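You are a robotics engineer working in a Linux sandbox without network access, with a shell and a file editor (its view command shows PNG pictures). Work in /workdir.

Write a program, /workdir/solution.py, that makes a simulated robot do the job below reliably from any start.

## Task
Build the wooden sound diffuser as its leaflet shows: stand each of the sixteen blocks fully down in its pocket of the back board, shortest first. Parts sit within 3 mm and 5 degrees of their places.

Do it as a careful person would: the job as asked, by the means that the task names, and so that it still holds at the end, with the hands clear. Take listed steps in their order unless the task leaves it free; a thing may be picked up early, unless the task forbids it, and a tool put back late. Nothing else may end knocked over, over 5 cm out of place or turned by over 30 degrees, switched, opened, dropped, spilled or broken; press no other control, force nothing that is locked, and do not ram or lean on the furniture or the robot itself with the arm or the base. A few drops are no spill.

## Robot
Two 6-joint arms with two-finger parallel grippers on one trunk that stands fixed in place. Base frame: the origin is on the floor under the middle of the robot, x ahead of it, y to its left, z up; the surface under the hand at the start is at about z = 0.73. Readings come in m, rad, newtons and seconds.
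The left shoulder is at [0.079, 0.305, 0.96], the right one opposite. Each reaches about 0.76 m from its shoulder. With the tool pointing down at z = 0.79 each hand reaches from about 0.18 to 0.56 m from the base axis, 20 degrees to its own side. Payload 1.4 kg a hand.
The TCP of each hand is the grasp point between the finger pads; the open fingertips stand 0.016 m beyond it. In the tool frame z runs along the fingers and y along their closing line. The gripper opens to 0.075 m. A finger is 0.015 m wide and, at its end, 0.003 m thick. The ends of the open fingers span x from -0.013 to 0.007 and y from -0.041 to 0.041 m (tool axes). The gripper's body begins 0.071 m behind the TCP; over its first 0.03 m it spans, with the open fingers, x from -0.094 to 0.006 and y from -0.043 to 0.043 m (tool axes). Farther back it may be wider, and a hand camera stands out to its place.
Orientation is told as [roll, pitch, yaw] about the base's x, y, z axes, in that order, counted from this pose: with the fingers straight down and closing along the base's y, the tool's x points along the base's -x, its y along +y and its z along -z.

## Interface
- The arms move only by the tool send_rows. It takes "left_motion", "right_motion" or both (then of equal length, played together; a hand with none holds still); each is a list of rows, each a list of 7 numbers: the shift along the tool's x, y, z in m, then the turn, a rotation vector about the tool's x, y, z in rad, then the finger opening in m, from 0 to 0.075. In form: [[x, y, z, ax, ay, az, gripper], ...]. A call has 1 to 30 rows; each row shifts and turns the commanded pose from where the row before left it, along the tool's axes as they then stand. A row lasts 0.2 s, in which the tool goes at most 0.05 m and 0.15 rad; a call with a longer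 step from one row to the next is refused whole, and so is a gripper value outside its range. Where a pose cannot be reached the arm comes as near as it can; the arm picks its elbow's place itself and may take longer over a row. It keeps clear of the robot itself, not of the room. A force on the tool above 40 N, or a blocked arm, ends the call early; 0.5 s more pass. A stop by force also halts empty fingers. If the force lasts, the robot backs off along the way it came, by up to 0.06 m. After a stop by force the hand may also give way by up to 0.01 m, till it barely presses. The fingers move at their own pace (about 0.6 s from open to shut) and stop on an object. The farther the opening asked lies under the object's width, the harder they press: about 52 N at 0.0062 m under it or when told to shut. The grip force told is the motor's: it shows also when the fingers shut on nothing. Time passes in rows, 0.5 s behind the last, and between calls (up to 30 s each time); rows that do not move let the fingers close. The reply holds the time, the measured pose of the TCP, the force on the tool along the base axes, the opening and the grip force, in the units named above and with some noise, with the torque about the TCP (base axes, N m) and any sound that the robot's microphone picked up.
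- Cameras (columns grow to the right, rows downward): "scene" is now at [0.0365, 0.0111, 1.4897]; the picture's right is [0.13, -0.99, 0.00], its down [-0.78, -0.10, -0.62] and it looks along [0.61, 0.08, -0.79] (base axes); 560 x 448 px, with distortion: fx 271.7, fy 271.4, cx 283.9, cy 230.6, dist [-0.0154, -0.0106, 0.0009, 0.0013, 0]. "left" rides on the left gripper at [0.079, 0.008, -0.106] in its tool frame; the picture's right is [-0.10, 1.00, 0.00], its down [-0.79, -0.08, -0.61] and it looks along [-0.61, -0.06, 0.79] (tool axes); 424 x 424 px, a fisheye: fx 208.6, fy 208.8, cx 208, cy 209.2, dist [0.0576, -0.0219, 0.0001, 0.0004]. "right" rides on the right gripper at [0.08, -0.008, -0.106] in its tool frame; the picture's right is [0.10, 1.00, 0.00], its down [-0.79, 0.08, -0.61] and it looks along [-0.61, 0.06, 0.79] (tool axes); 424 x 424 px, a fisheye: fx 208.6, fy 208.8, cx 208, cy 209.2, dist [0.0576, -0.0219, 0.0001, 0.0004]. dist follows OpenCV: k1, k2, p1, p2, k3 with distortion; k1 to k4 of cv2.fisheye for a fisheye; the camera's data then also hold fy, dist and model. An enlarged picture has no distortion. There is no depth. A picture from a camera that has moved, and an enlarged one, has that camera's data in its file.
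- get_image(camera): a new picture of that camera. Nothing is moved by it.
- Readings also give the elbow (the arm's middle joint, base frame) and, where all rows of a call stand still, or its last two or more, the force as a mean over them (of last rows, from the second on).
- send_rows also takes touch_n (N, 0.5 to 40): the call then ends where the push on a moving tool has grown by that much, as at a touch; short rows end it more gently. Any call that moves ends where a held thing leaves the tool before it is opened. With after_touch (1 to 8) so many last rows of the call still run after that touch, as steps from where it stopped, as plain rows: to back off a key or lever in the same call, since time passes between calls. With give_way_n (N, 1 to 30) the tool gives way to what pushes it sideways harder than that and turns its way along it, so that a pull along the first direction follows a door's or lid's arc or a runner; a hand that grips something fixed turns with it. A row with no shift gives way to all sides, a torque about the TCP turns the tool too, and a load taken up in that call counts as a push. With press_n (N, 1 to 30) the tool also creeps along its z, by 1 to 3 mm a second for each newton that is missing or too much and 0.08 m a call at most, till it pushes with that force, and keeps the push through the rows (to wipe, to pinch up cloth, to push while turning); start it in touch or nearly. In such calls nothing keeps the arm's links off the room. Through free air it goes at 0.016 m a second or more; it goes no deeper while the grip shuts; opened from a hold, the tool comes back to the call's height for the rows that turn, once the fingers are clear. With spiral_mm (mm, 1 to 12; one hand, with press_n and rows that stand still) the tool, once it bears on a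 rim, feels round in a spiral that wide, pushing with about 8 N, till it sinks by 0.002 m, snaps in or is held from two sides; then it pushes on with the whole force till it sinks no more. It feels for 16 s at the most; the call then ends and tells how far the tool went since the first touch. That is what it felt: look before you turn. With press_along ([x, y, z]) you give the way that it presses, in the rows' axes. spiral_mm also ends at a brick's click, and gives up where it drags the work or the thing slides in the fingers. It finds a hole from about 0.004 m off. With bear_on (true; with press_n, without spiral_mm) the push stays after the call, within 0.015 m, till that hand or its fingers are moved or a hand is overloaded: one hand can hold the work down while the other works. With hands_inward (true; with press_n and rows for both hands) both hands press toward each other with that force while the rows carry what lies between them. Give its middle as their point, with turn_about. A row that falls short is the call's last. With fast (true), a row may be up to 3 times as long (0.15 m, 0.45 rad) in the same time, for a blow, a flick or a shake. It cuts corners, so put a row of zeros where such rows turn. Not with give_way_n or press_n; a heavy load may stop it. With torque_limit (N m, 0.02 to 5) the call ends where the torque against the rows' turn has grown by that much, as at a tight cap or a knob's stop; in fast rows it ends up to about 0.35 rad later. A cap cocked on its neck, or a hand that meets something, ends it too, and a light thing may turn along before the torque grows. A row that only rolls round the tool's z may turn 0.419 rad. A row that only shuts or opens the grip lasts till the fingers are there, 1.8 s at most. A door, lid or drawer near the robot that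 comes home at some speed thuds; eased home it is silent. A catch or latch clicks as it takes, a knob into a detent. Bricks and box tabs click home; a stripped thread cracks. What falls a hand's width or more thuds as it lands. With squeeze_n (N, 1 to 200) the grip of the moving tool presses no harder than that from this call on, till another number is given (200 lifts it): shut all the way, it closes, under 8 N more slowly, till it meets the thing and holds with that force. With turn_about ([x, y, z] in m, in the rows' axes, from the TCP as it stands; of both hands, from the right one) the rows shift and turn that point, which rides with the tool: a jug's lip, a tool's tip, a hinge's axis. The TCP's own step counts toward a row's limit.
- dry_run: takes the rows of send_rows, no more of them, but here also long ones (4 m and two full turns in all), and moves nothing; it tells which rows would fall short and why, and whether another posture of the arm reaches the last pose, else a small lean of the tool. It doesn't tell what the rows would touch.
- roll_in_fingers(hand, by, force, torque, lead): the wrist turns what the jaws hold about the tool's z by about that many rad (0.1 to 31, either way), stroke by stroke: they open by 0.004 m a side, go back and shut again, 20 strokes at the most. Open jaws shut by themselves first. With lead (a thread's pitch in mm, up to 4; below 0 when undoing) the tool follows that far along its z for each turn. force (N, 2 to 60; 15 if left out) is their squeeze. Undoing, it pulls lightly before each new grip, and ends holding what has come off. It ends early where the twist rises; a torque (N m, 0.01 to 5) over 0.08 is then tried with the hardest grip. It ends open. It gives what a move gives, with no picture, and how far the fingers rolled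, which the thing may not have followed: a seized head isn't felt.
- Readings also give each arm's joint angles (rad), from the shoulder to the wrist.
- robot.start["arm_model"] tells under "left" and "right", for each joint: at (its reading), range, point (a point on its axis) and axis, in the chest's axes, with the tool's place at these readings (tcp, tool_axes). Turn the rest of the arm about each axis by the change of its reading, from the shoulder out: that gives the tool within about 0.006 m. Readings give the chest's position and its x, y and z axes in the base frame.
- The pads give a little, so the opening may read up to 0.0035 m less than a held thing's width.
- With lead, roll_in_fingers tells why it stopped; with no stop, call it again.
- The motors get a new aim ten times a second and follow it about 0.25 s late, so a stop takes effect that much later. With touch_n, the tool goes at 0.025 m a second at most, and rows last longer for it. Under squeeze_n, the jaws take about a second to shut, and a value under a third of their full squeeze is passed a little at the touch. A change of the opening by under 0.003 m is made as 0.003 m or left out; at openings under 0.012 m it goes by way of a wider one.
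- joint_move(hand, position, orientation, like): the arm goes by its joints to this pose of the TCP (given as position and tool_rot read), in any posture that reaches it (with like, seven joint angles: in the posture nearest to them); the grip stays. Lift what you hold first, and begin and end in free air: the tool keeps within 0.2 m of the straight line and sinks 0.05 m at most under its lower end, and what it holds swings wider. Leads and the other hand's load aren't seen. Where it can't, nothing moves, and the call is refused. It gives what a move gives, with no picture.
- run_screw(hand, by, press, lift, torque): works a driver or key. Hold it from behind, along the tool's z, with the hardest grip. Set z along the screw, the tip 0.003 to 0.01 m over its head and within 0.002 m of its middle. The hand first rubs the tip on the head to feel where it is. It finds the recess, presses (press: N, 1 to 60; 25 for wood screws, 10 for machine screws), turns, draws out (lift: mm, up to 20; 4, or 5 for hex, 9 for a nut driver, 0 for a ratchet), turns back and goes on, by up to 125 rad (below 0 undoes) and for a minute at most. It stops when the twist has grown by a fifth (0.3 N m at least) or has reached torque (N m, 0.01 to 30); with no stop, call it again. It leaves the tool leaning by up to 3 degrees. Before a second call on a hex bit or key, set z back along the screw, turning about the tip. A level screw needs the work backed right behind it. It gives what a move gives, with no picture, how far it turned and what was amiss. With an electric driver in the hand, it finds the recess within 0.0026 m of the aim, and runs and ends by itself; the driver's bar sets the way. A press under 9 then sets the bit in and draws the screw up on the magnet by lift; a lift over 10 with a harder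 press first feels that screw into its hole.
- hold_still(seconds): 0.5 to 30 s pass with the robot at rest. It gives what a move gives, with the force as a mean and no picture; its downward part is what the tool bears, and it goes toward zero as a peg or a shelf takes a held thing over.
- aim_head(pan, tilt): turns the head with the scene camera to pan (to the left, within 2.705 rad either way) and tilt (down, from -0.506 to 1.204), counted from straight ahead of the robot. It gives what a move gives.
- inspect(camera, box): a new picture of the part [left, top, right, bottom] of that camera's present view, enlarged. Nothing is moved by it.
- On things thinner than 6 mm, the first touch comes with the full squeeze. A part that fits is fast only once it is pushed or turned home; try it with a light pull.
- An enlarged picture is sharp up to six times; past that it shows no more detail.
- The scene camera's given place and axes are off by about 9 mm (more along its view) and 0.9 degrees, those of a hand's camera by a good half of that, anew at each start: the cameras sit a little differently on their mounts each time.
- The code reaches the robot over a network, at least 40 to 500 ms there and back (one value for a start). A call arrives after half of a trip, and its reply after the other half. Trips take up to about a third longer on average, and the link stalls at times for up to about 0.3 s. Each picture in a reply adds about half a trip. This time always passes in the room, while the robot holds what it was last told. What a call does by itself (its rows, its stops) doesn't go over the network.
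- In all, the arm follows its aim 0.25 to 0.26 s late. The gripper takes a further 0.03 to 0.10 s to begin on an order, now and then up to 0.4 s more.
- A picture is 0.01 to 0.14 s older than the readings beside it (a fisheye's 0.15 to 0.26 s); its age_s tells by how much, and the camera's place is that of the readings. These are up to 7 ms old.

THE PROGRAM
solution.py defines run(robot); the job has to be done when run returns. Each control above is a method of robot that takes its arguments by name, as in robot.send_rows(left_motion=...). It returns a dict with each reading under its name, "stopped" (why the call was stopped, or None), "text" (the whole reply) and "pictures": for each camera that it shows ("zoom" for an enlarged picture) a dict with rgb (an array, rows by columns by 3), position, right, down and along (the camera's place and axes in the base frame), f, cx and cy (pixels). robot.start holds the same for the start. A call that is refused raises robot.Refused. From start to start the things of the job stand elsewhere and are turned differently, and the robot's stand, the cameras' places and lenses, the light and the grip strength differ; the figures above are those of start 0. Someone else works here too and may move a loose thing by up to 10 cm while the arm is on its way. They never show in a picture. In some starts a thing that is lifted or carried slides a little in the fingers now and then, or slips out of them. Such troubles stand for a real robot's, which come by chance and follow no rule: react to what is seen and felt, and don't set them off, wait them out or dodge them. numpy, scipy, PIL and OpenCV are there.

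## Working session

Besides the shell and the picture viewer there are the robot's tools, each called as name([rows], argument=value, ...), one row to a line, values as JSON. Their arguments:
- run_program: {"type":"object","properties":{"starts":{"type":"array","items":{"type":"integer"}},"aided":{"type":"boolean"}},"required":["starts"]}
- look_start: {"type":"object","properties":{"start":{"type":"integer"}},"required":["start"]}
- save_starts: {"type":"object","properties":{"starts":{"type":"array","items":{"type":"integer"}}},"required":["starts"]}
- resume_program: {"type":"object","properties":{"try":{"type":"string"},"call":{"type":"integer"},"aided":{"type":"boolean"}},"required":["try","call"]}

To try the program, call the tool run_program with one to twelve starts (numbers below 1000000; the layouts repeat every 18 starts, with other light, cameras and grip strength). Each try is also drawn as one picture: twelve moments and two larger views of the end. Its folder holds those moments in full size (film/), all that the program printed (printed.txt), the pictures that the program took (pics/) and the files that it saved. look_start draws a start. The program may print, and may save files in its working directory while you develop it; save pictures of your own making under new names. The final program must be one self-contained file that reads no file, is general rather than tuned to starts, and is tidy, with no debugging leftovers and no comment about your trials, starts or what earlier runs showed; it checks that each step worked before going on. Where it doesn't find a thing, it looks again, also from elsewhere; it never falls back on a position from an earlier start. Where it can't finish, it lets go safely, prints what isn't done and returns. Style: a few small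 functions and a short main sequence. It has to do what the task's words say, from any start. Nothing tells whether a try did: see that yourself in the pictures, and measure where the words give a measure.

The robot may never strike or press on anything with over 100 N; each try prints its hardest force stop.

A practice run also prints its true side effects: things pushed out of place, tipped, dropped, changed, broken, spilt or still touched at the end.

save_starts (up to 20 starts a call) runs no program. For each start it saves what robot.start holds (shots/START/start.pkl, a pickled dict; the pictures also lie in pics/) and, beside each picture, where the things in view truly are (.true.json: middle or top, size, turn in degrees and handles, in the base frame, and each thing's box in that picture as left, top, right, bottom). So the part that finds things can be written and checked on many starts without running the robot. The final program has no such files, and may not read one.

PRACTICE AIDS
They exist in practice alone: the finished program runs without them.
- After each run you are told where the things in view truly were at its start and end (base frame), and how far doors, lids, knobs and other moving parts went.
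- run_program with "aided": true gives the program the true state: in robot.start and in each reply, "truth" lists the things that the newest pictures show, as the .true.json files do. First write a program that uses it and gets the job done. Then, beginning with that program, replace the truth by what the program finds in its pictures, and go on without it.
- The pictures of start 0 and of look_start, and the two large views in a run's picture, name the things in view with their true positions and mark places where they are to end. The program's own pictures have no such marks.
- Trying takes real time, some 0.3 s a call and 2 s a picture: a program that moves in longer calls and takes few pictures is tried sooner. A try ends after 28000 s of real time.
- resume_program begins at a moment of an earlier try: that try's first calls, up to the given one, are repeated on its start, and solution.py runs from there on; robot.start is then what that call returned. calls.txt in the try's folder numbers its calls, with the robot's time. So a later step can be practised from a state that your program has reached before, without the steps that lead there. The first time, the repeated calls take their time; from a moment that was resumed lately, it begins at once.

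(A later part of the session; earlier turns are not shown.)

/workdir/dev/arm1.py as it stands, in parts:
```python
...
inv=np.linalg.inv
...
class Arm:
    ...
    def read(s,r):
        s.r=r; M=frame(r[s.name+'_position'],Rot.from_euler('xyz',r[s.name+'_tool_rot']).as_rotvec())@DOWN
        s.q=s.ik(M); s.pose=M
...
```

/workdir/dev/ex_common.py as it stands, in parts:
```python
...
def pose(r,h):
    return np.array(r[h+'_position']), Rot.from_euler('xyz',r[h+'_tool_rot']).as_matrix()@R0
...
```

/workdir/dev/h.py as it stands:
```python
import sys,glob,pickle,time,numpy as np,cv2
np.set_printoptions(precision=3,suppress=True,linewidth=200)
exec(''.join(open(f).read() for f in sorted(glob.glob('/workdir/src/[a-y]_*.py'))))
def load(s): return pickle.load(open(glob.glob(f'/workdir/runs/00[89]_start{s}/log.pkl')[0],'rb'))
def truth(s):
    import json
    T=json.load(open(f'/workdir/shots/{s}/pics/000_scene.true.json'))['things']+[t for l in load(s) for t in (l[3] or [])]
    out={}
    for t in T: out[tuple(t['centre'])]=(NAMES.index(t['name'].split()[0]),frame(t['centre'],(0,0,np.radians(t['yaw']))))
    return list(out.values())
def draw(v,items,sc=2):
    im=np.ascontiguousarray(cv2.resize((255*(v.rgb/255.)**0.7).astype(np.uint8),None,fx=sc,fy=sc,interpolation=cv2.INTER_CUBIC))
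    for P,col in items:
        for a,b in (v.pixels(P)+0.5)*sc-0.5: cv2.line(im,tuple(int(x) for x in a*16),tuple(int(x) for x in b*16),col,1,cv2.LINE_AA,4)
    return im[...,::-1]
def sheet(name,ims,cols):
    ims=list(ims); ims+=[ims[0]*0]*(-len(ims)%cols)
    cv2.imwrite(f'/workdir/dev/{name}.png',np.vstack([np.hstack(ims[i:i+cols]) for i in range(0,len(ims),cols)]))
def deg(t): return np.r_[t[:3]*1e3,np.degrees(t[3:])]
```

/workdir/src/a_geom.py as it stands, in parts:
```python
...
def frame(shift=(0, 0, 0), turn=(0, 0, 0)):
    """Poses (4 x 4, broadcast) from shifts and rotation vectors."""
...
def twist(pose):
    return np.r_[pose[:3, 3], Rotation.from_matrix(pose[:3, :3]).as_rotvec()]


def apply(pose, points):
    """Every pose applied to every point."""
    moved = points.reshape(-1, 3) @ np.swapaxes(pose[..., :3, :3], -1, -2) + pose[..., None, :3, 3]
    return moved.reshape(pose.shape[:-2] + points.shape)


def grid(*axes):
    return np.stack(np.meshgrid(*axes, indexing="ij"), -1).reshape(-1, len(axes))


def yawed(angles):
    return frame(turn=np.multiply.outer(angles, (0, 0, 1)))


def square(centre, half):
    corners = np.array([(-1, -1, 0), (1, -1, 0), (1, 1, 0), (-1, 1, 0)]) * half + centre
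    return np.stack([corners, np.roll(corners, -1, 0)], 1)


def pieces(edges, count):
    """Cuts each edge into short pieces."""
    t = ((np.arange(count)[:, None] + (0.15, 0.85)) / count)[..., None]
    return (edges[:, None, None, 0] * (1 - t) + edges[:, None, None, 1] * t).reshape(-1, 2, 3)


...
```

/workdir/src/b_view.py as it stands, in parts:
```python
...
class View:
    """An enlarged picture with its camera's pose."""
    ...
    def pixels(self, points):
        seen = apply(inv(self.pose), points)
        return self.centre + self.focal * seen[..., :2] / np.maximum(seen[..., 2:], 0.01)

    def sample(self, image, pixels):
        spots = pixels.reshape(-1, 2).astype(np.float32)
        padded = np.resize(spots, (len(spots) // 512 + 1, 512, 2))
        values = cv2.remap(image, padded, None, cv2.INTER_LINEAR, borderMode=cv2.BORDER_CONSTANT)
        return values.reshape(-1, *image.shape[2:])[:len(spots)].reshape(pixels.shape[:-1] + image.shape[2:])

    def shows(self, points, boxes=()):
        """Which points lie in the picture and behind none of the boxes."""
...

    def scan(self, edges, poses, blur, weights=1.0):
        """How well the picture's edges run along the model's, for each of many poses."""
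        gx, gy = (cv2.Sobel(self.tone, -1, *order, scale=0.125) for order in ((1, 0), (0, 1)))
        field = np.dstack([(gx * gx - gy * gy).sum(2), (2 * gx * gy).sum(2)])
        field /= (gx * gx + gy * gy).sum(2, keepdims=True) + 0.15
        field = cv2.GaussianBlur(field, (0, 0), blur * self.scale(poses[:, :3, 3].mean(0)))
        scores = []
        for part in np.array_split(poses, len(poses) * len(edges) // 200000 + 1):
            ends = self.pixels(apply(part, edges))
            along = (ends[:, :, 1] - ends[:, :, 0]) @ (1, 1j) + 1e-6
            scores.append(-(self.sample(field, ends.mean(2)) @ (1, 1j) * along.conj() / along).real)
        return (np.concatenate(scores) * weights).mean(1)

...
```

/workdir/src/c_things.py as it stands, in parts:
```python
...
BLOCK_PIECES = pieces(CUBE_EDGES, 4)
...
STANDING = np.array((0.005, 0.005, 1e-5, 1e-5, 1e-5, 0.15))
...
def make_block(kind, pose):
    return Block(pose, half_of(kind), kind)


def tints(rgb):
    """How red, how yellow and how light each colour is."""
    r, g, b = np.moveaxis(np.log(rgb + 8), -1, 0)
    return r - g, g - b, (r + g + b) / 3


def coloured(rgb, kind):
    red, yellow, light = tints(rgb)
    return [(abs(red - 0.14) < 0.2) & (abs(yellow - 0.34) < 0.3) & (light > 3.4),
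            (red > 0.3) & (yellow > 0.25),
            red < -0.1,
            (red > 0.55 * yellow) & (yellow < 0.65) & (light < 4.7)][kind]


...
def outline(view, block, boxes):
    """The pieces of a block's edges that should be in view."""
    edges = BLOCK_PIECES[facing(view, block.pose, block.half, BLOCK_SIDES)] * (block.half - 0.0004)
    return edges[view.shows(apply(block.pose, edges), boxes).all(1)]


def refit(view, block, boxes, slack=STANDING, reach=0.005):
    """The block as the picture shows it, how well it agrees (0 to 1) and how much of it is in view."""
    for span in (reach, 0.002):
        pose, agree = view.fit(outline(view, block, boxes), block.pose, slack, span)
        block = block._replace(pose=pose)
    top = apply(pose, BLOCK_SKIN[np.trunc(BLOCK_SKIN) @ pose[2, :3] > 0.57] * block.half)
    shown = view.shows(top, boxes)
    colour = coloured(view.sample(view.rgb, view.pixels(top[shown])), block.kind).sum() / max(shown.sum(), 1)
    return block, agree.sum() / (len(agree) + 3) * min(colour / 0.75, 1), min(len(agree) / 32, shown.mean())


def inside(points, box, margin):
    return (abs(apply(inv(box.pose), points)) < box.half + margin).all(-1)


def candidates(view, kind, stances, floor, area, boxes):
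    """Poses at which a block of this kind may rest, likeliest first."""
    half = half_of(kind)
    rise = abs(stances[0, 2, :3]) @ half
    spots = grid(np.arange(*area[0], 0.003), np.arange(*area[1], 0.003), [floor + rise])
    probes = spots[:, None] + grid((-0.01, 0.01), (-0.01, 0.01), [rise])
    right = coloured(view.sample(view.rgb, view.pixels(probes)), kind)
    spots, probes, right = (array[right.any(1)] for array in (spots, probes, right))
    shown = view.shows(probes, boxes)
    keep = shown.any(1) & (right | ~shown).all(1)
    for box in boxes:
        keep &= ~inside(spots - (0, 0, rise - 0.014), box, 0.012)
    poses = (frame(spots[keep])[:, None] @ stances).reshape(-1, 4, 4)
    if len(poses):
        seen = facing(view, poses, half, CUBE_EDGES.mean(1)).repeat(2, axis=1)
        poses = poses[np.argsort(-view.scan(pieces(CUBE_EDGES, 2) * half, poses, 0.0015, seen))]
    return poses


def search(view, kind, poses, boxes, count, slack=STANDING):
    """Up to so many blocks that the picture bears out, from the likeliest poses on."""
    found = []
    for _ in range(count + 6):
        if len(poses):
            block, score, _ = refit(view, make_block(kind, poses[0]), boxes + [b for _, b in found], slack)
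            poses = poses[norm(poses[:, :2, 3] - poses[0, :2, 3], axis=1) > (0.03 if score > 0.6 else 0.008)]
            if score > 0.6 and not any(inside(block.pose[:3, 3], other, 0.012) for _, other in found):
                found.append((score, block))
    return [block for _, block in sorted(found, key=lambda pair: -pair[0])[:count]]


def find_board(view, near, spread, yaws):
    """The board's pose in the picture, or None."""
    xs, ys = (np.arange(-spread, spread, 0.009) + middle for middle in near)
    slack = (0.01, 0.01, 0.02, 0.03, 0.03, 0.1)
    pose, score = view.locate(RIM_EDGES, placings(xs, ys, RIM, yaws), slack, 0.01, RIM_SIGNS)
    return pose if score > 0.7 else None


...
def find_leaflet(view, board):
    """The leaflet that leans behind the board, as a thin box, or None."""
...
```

View /workdir/dev/z.png

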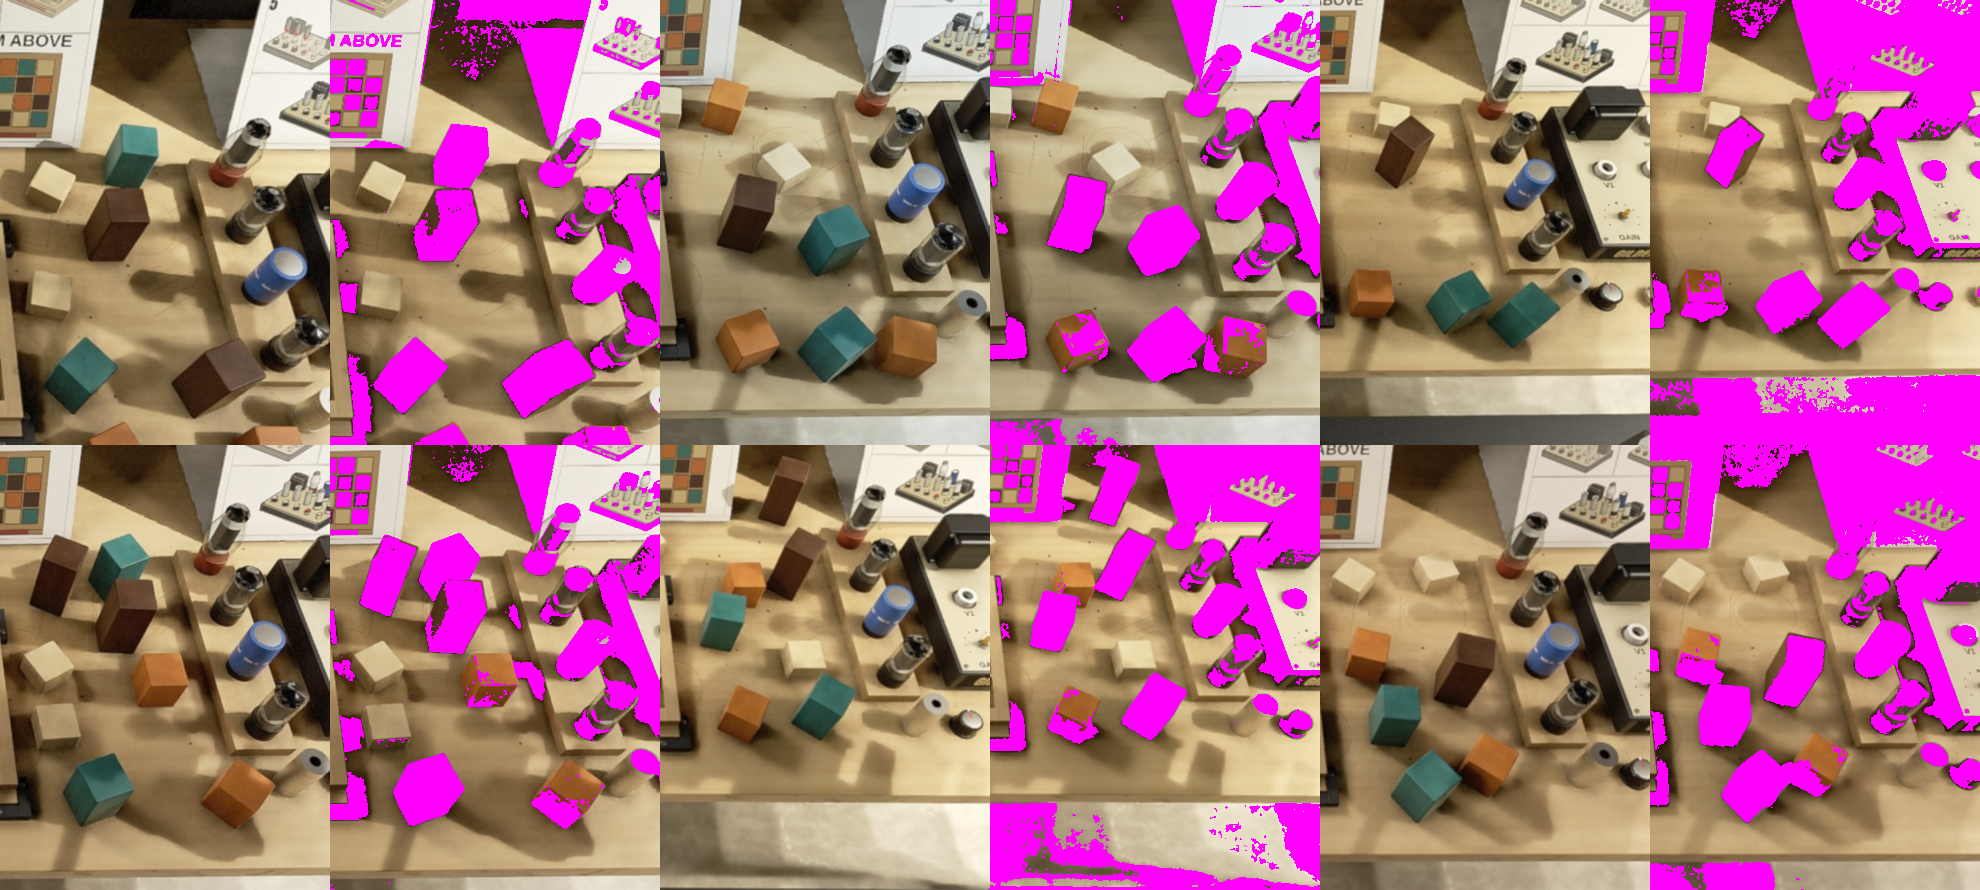

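```bash
cd /workdir && cat > src/d_world.py <<'E'


# ---------------------------------------------------------------- what is known of the table

CELL, MAP_CORNER, MAP_SHAPE = 0.002, np.array((0.1, -0.6)), (400, 520)
AREA = ((0.15, 0.76), (-0.42, 0.36))
MARGINS = np.array((0.002, 0.004, 0.006, 0.008, 0.012, 0.016))
UPRIGHT = yawed(np.radians(np.arange(0, 90, 10)))
LYING = yawed(np.radians(np.arange(0, 180, 10))) @ frame(turn=(np.pi / 2, 0, 0))


def disc(radius):
    return cv2.getStructuringElement(cv2.MORPH_ELLIPSE, (2 * int(radius) + 1,) * 2)


def grown(boxes, margin):
    return [Box(box.pose, box.half + margin) for box in boxes]


def clutter_heights(view, board, boxes):
    """A height map of the strange things on the table, from how far their shapes reach up in the picture."""
    wood = view.sample(view.rgb, view.pixels(apply(board, pieces(square(0, 0.098), 8).mean(1))))
    red, yellow, light = (tint - np.median(usual) for tint, usual in zip(tints(view.rgb), tints(wood)))
    odd = ((yellow < -0.17 - 0.25 * np.maximum(light, 0)) | (red - 0.55 * yellow > 0.25)).astype(np.uint8)
    scale = view.scale(board[:3, 3])
    odd = cv2.morphologyEx(odd, cv2.MORPH_CLOSE, disc(0.004 * scale))
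    odd = cv2.morphologyEx(odd, cv2.MORPH_TOPHAT, disc(0.035 * scale))
    rows, columns = np.nonzero(odd)
    rays = np.c_[(np.c_[columns, rows] - view.centre) / view.focal, np.ones(len(rows))] @ view.pose[:3, :3].T
    ends = view.pose[:3, 3] + rays * (TABLE - view.pose[2, 3]) / rays[:, 2:]
    odd[rows, columns] = view.shows(ends, grown(boxes, 0.006))
    odd = cv2.dilate(cv2.erode(odd, disc(0.004 * scale)), disc(0.007 * scale))
    cells = grid(*(MAP_CORNER[i] + CELL * np.arange(MAP_SHAPE[i]) for i in range(2)), [TABLE])
    heights, gaps = np.zeros(len(cells), np.float32), np.zeros(len(cells))
    for rise in np.arange(0, 0.14, 0.005):
        filled = view.sample(odd, view.pixels(cells + (0, 0, rise))) > 0
        gaps += 0.005 * ~filled
        heights[filled & (gaps < 0.036)] = rise
    return TABLE + heights.reshape(MAP_SHAPE)


def stamp(heights, box):
    """Raises a height map to the top of a box."""
    for axis in np.nonzero(abs(box.pose[2, :3]) > 0.05)[0]:
        spans = [np.linspace(-half, half, int(1600 * half) + 2) for half in box.half]
        spans[axis] = [np.sign(box.pose[2, axis]) * box.half[axis]]
        points = apply(box.pose, grid(*spans))
        np.maximum.at(heights, cell_of(points), points[:, 2])


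def cell_of(points):
    cells = np.clip(np.rint((points[..., :2] - MAP_CORNER) / CELL).astype(int), 0, np.array(MAP_SHAPE) - 1)
    return cells[..., 0], cells[..., 1]


class World:
    """The board, the leaflet and the blocks, in a frame in which the board lies level."""

    def __init__(self, board, leaflet):
        self.board, self.leaflet = board, leaflet
        self.slab = Box(board @ frame((0, 0, -0.0135)), np.array((BOARD_HALF, BOARD_HALF, 0.0125)))
        self.ledge = Box(board @ frame((-0.003, 0, -0.019)), np.array((0.128, 0.121, 0.006)))
        self.loose, self.seated, self.pattern = [], {}, None
        self.ground = np.full(MAP_SHAPE, TABLE, np.float32)

    def blocks(self, but=None):
        return [block for block in [*self.seated.values(), *self.loose] if block is not but]

    def boxes(self, but=None):
        return [self.slab, self.ledge, self.leaflet, ROBOT_PLATE] + self.blocks(but)

    def lacking(self, kind):
        return 4 - sum(block.kind == kind for block in self.blocks())

    def seat(self, pocket, kind):
        """A block as it stands in that pocket."""
        return make_block(kind, self.board @ frame(POCKETS[pocket] + (0, 0, HEIGHTS[kind] / 2 - POCKET_DEPTH)))

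    def landmarks(self, view, hiding, loose=True):
        """The known edges that should be in view, and their signs."""
        rims = apply(self.board, RIM_EDGES)
        shown = view.shows(rims, self.boxes()[1:] + hiding).all(1)
        edges = [rims[shown]] + [apply(block.pose, outline(view, block, self.boxes(block) + hiding))
                                 for block in (self.blocks() if loose else self.seated.values())]
        edges = np.concatenate(edges)
        return edges, np.r_[RIM_SIGNS[shown], np.zeros(len(edges) - shown.sum())]

    def update(self, view, hiding=()):
        """Follows the loose blocks that are in view, forgets those that are gone and looks for missing ones."""
        for block in list(self.loose):
            again, score, shown = refit(view, block, self.boxes(block) + list(hiding))
            if shown > 0.55:
                self.loose = [other for other in self.loose if other is not block] + [again] * (score > 0.5)
        for kind in (3, 2, 1, 0):
            if self.lacking(kind) > 0:
                boxes = self.boxes() + list(hiding)
                poses = candidates(view, kind, UPRIGHT, TABLE, AREA, boxes)
                self.loose += search(view, kind, poses, boxes, self.lacking(kind))

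    def terrain(self, but=None):
        """Height maps of all that stands on the table, widened by each of the margins."""
        heights = self.ground.copy()
        for box in [self.slab, self.ledge, self.leaflet] + self.blocks(but):
            stamp(heights, box)
        return np.array([cv2.dilate(heights, disc(margin / CELL + 0.5)) for margin in MARGINS])
E
python3 - <<'E'
p='/workdir/src/c_things.py'; s=open(p).read()
old=s[s.index("def search("):s.index("def find_board(")]
new='''def search(view, kind, poses, boxes, count, slack=STANDING):
    """Up to so many blocks that the picture bears out, from the likeliest poses on."""
    found = []
    for _ in range(count + 6):
        if len(poses):
            others = boxes + [block for _, block in found]
            block, score, shown = refit(view, make_block(kind, poses[0]), others, slack)
            body = apply(block.pose, BLOCK_PIECES[:, 0] * block.half)
            good = score > 0.67 and shown > 0.55 and not any(inside(body, box, -0.002).any() for box in others)
            found += [(score, block)] * bool(good)
            poses = poses[norm(poses[:, :2, 3] - poses[0, :2, 3], axis=1) > (0.03 if good else 0.008)]
    return [block for _, block in sorted(found, key=lambda pair: -pair[0])[:count]]


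'''
s=s.replace(old,new)
s=s.replace("return block, agree.sum() / (len(agree) + 3) * min(colour / 0.75, 1), min(len(agree) / 32, shown.mean())","return block, float(agree.sum() / (len(agree) + 3) * min(colour / 0.75, 1)), min(len(agree) / 32, shown.mean())")
open(p,'w').write(s)
E
cat > dev/b9.py <<'E'
from h import *
TC=pickle.load(open('truecam.pkl','rb')); ims=[]; Ws={}
for s in (map(int,sys.argv[1:]) if sys.argv[1:] else range(18)):
    L=load(s); T=truth(s); B=TC[s][1]; t0=time.time()
    views=[View(L[i][2]) for i in (1,2,3,4)]
    for v in views: v.pose=TC[s][0]@v.pose
    W=World(B,find_leaflet(views[3],B))
    for v in (views[1],views[2],views[0]): W.update(v)
    errs=[];bad=[]
    for b in W.loose:
        d=min((norm(M[:2,3]-b.pose[:2,3]),abs((np.degrees(twist(inv(M)@b.pose)[5])+45)%90-45)) for k,M in T if k==b.kind)
        (errs if d[0]<.01 else bad).append(d if d[0]<.01 else (b.kind,b.pose[:2,3]))
    t1=time.time(); W.ground=clutter_heights(views[0],B,W.boxes()); t2=time.time(); H=W.terrain()
    print(s,len(W.loose),'maxerr',(np.max(errs,0)*[1e3,1]).round(1),bad,[(k,M[:2,3]) for k,M in T if min(norm(M[:2,3]-b.pose[:2,3]) for b in W.loose)>.01],'%.1f %.1f %.1f'%(t1-t0,t2-t1,time.time()-t2))
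    im=np.clip((H[0]-TABLE)/.14*255,0,255).astype(np.uint8); im=cv2.applyColorMap(im,cv2.COLORMAP_TURBO)[::-1,::-1]; ims.append(cv2.resize(im,None,fx=.75,fy=.75,interpolation=cv2.INTER_AREA))
    Ws[s]=W.ground,tuple(W.leaflet)
sheet('z',ims,5); pickle.dump(Ws,open('grounds.pkl','wb'))
E
cd dev && python3 b9.py
```

```text
0 16 maxerr [0.8 3.1] [] [] 5.9 0.4 0.0
1 15 maxerr [1.  3.3] [(1, array([ 0.599, -0.091]))] [(1, array([ 0.304, -0.29 ])), (3, array([ 0.567, -0.086]))] 5.4 0.4 0.0
2 15 maxerr [0.8 2.6] [] [(0, array([0.587, 0.103]))] 8.2 0.4 0.0
3 16 maxerr [0.9 2.3] [] [] 6.4 0.4 0.0
4 14 maxerr [0.9 3.1] [] [(1, array([ 0.182, -0.228])), (1, array([ 0.185, -0.373]))] 5.0 0.4 0.0
5 15 maxerr [0.8 2.1] [] [(1, array([0.566, 0.002]))] 5.0 0.3 0.0
6 15 maxerr [1.  1.7] [] [(2, array([0.52 , 0.002]))] 4.9 0.4 0.0
7 16 maxerr [1.1 3.2] [] [] 4.9 0.4 0.0
8 15 maxerr [0.9 2.1] [(1, array([ 0.532, -0.284])), (0, array([ 0.588, -0.014]))] [(0, array([ 0.577, -0.272])), (1, array([ 0.564, -0.053])), (3, array([ 0.504, -0.269]))] 5.3 0.3 0.0
9 15 maxerr [1.  2.3] [] [(1, array([ 0.614, -0.021]))] 4.2 0.4 0.0
10 16 maxerr [0.9 3.7] [] [] 5.0 0.5 0.0
11 16 maxerr [1. 3.] [] [] 4.5 0.5 0.0
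12 16 maxerr [0.8 2.8] [] [] 4.8 0.4 0.0
13 15 maxerr [0.9 2.7] [] [(0, array([0.591, 0.17 ]))] 7.7 0.4 0.0
14 16 maxerr [0.9 3.9] [] [] 5.7 0.4 0.0
15 15 maxerr [1.2 2.9] [] [(1, array([ 0.189, -0.258]))] 7.0 0.4 0.0
16 15 maxerr [1.  2.3] [] [(1, array([ 0.621, -0.035]))] 8.4 0.4 0.0
17 15 maxerr [1.  3.5] [] [(0, array([0.199, 0.214]))] 7.4 0.4 0.0
```

View /workdir/dev/z.png

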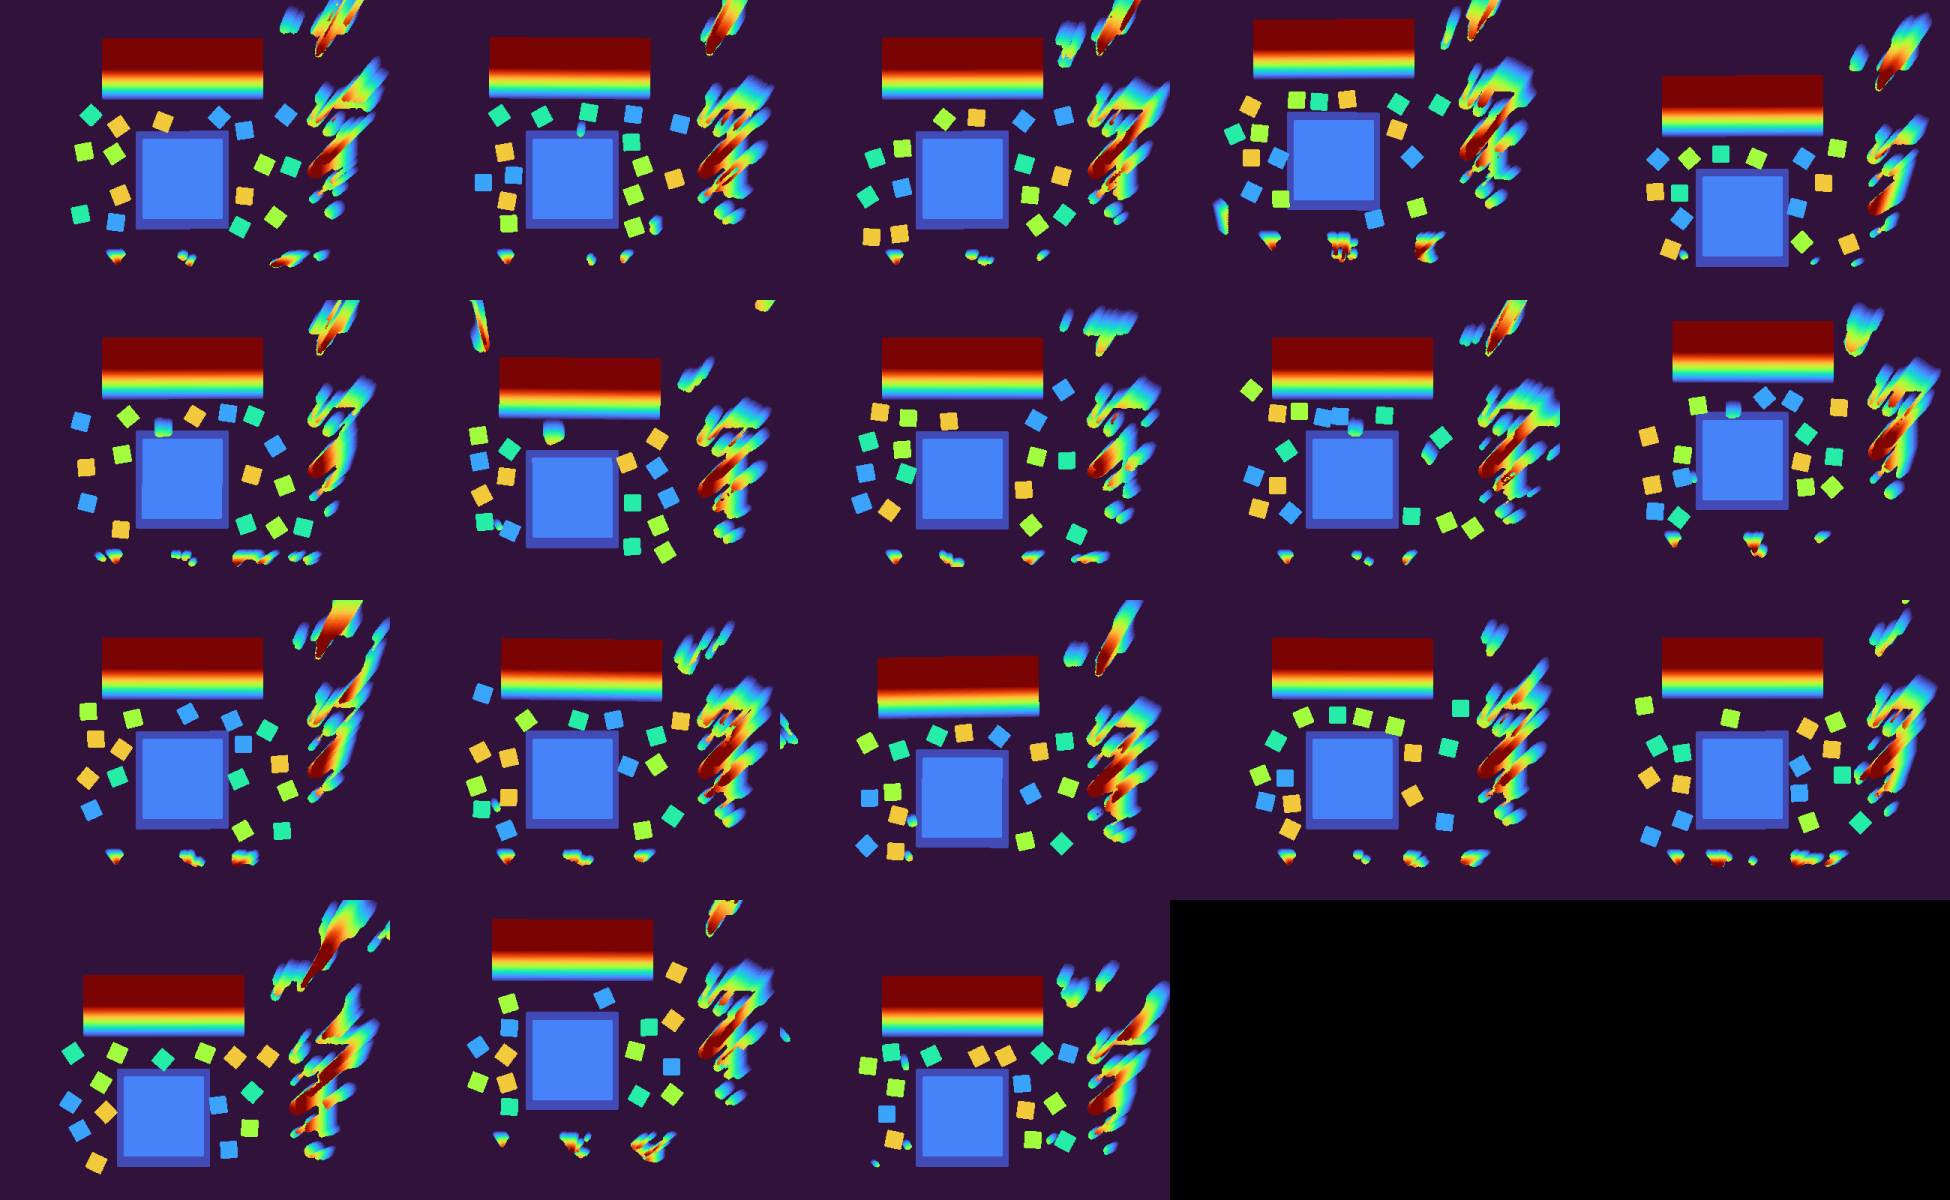

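```bash
cd /workdir && python3 - <<'E'
p='/workdir/src/d_world.py'; s=open(p).read()
s=s.replace("        self.ledge = Box(board @ frame((-0.003, 0, -0.019)), np.array((0.128, 0.121, 0.006)))\n","").replace("self.ledge, ","")
s=s.replace("def clutter_heights(view, board, boxes):\n    \"\"\"A height map of the strange things on the table, from how far their shapes reach up in the picture.\"\"\"\n","def clutter_heights(view, world):\n    \"\"\"A height map of the strange things around the kit, from how far their shapes reach up in the picture.\"\"\"\n    board = world.board\n")
s=s.replace("grown(boxes, 0.006)","grown(world.boxes(), 0.006)")
s=s.replace("""    return TABLE + heights.reshape(MAP_SHAPE)
""","""    spots = np.array([block.pose[:2, 3] for block in world.loose] + [board[:2, 3], (0.1, -0.3), (0.1, 0.3)])
    kit = cv2.fillConvexPoly(np.zeros(MAP_SHAPE, np.uint8), cv2.convexHull(np.c_[cell_of(spots)[::-1]]), 1)
    return TABLE + heights.reshape(MAP_SHAPE) * (cv2.dilate(kit, disc(0.035 / CELL)) == 0)
""")
s=s.replace("astype(int), 0, np.array(MAP_SHAPE) - 1)","astype(np.int32), 0, np.int32(MAP_SHAPE) - 1)")
open(p,'w').write(s)
p='/workdir/src/c_things.py'; s=open(p).read()
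s=s.replace("(red > 0.3) & (yellow > 0.25),","(red > 0.3) & (yellow > 0.25) & (yellow + 0.7 * light > 3.3),")
open(p,'w').write(s)
E
sed -i 's/clutter_heights(views\[0\],B,W.boxes())/clutter_heights(views[0],W)/; s/\[(k,M\[:2,3\]) for k,M in T if/[(k,M[:2,3],[np.round(refit(v,make_block(k,M),W.boxes())[1:],2) for v in views[:3]]) for k,M in T if/' dev/b9.py; cd dev; python3 b9.py | sed 's/array//g'
```

```text
0 16 maxerr [0.8 3.1] [] [] 5.5 0.4 0.0
1 16 maxerr [1.  3.3] [] [] 5.6 0.4 0.0
2 15 maxerr [0.8 2.6] [] [(0, ([0.587, 0.103]), [([0.81, 0.91]), ([0.72, 0.91]), ([0.78, 0.47])])] 7.9 0.4 0.1
3 16 maxerr [0.9 2.3] [] [] 6.2 0.4 0.0
4 14 maxerr [0.9 3.9] [] [(1, ([ 0.182, -0.228]), [([0.79, 0.34]), ([0., 0.]), ([0.67, 0.19])]), (1, ([ 0.185, -0.373]), [([0.81, 0.41]), ([0., 0.]), ([0.77, 0.31])])] 4.7 0.4 0.1
5 16 maxerr [0.8 2.1] [] [] 5.1 0.4 0.0
6 16 maxerr [1.  1.7] [] [] 5.4 0.4 0.0
7 16 maxerr [1.1 3.2] [] [] 5.0 0.4 0.0
8 16 maxerr [0.9 2.1] [] [] 5.6 0.4 0.0
9 16 maxerr [1.  2.3] [] [] 4.4 0.5 0.0
10 16 maxerr [0.9 3.7] [] [] 5.3 0.5 0.0
11 16 maxerr [1. 3.] [] [] 4.5 0.4 0.0
12 16 maxerr [0.8 2.8] [] [] 4.7 0.5 0.0
13 15 maxerr [0.9 2.7] [] [(0, ([0.591, 0.17 ]), [([0.85, 0.75]), ([0.85, 0.72]), ([0., 0.])])] 8.0 0.4 0.1
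14 16 maxerr [0.9 3.9] [] [] 8.3 0.5 0.0
15 15 maxerr [1.2 2.9] [] [(1, ([ 0.189, -0.258]), [([0.79, 0.5 ]), ([0., 0.]), ([0., 0.])])] 7.7 0.5 0.0
16 16 maxerr [1.  2.3] [] [] 8.9 0.4 0.0
17 15 maxerr [1.  3.5] [] [(0, ([0.199, 0.214]), [([0.8 , 0.53]), ([0.82, 0.44]), ([0., 0.])])] 6.9 0.3 0.1
```

```bash
cd /workdir && python3 - <<'E'
p='/workdir/src/b_view.py'; s=open(p).read()
s=s.replace("def scan(self, edges, poses, blur, weights=1.0):","def scan(self, edges, poses, blur, weights=1.0, boxes=()):")
s=s.replace("""        field = cv2.GaussianBlur(field,""","""        for box in boxes:
            corners = self.pixels(apply(box.pose, CORNERS * (box.half + 0.002)))
            cv2.fillConvexPoly(field, cv2.convexHull(corners.clip(-9999, 9999).astype(np.int32)), 0)
        field = cv2.GaussianBlur(field,""")
open(p,'w').write(s)
p='/workdir/src/c_things.py'; s=open(p).read()
s=s.replace("poses, 0.0015, seen))]","poses, 0.0015, seen, boxes))]").replace("range(count + 6)","range(count + 10)")
open(p,'w').write(s)
E
cd dev; python3 b9.py | sed 's/array//g' | cut -c1-150
```

```text
0 16 maxerr [0.8 3.1] [] [] 5.9 0.4 0.0
1 16 maxerr [1.  3.3] [] [] 6.0 0.4 0.0
2 16 maxerr [0.8 2.6] [] [] 6.0 0.4 0.0
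3 16 maxerr [0.9 2.3] [] [] 5.0 0.4 0.0
4 14 maxerr [0.9 3.9] [] [(1, ([ 0.182, -0.228]), [([0.79, 0.34]), ([0., 0.]), ([0.67, 0.19])]), (1, ([ 0.185, -0.373]), [([0.81, 0.41]), ([0., 0.]), 
5 16 maxerr [0.8 2.1] [] [] 5.3 0.3 0.0
6 16 maxerr [1.  1.7] [] [] 5.5 0.4 0.0
7 16 maxerr [1.1 3.2] [] [] 5.7 0.4 0.0
8 16 maxerr [0.9 2.1] [] [] 5.8 0.4 0.0
9 16 maxerr [1.  2.3] [] [] 4.3 0.4 0.0
10 16 maxerr [0.9 3.7] [] [] 4.2 0.4 0.0
11 16 maxerr [1. 3.] [] [] 4.6 0.4 0.0
12 16 maxerr [0.8 2.8] [] [] 4.3 0.4 0.0
13 16 maxerr [0.9 2.7] [] [] 5.7 0.4 0.0
14 16 maxerr [0.9 3.9] [] [] 5.1 0.4 0.0
15 15 maxerr [1.2 2.9] [] [(1, ([ 0.189, -0.258]), [([0.79, 0.5 ]), ([0., 0.]), ([0., 0.])])] 7.8 0.4 0.1
16 16 maxerr [1.  2.3] [] [] 9.4 0.5 0.0
17 15 maxerr [1.  3.5] [] [(0, ([0.199, 0.214]), [([0.8 , 0.53]), ([0.82, 0.44]), ([0., 0.])])] 8.3 0.3 0.1
```

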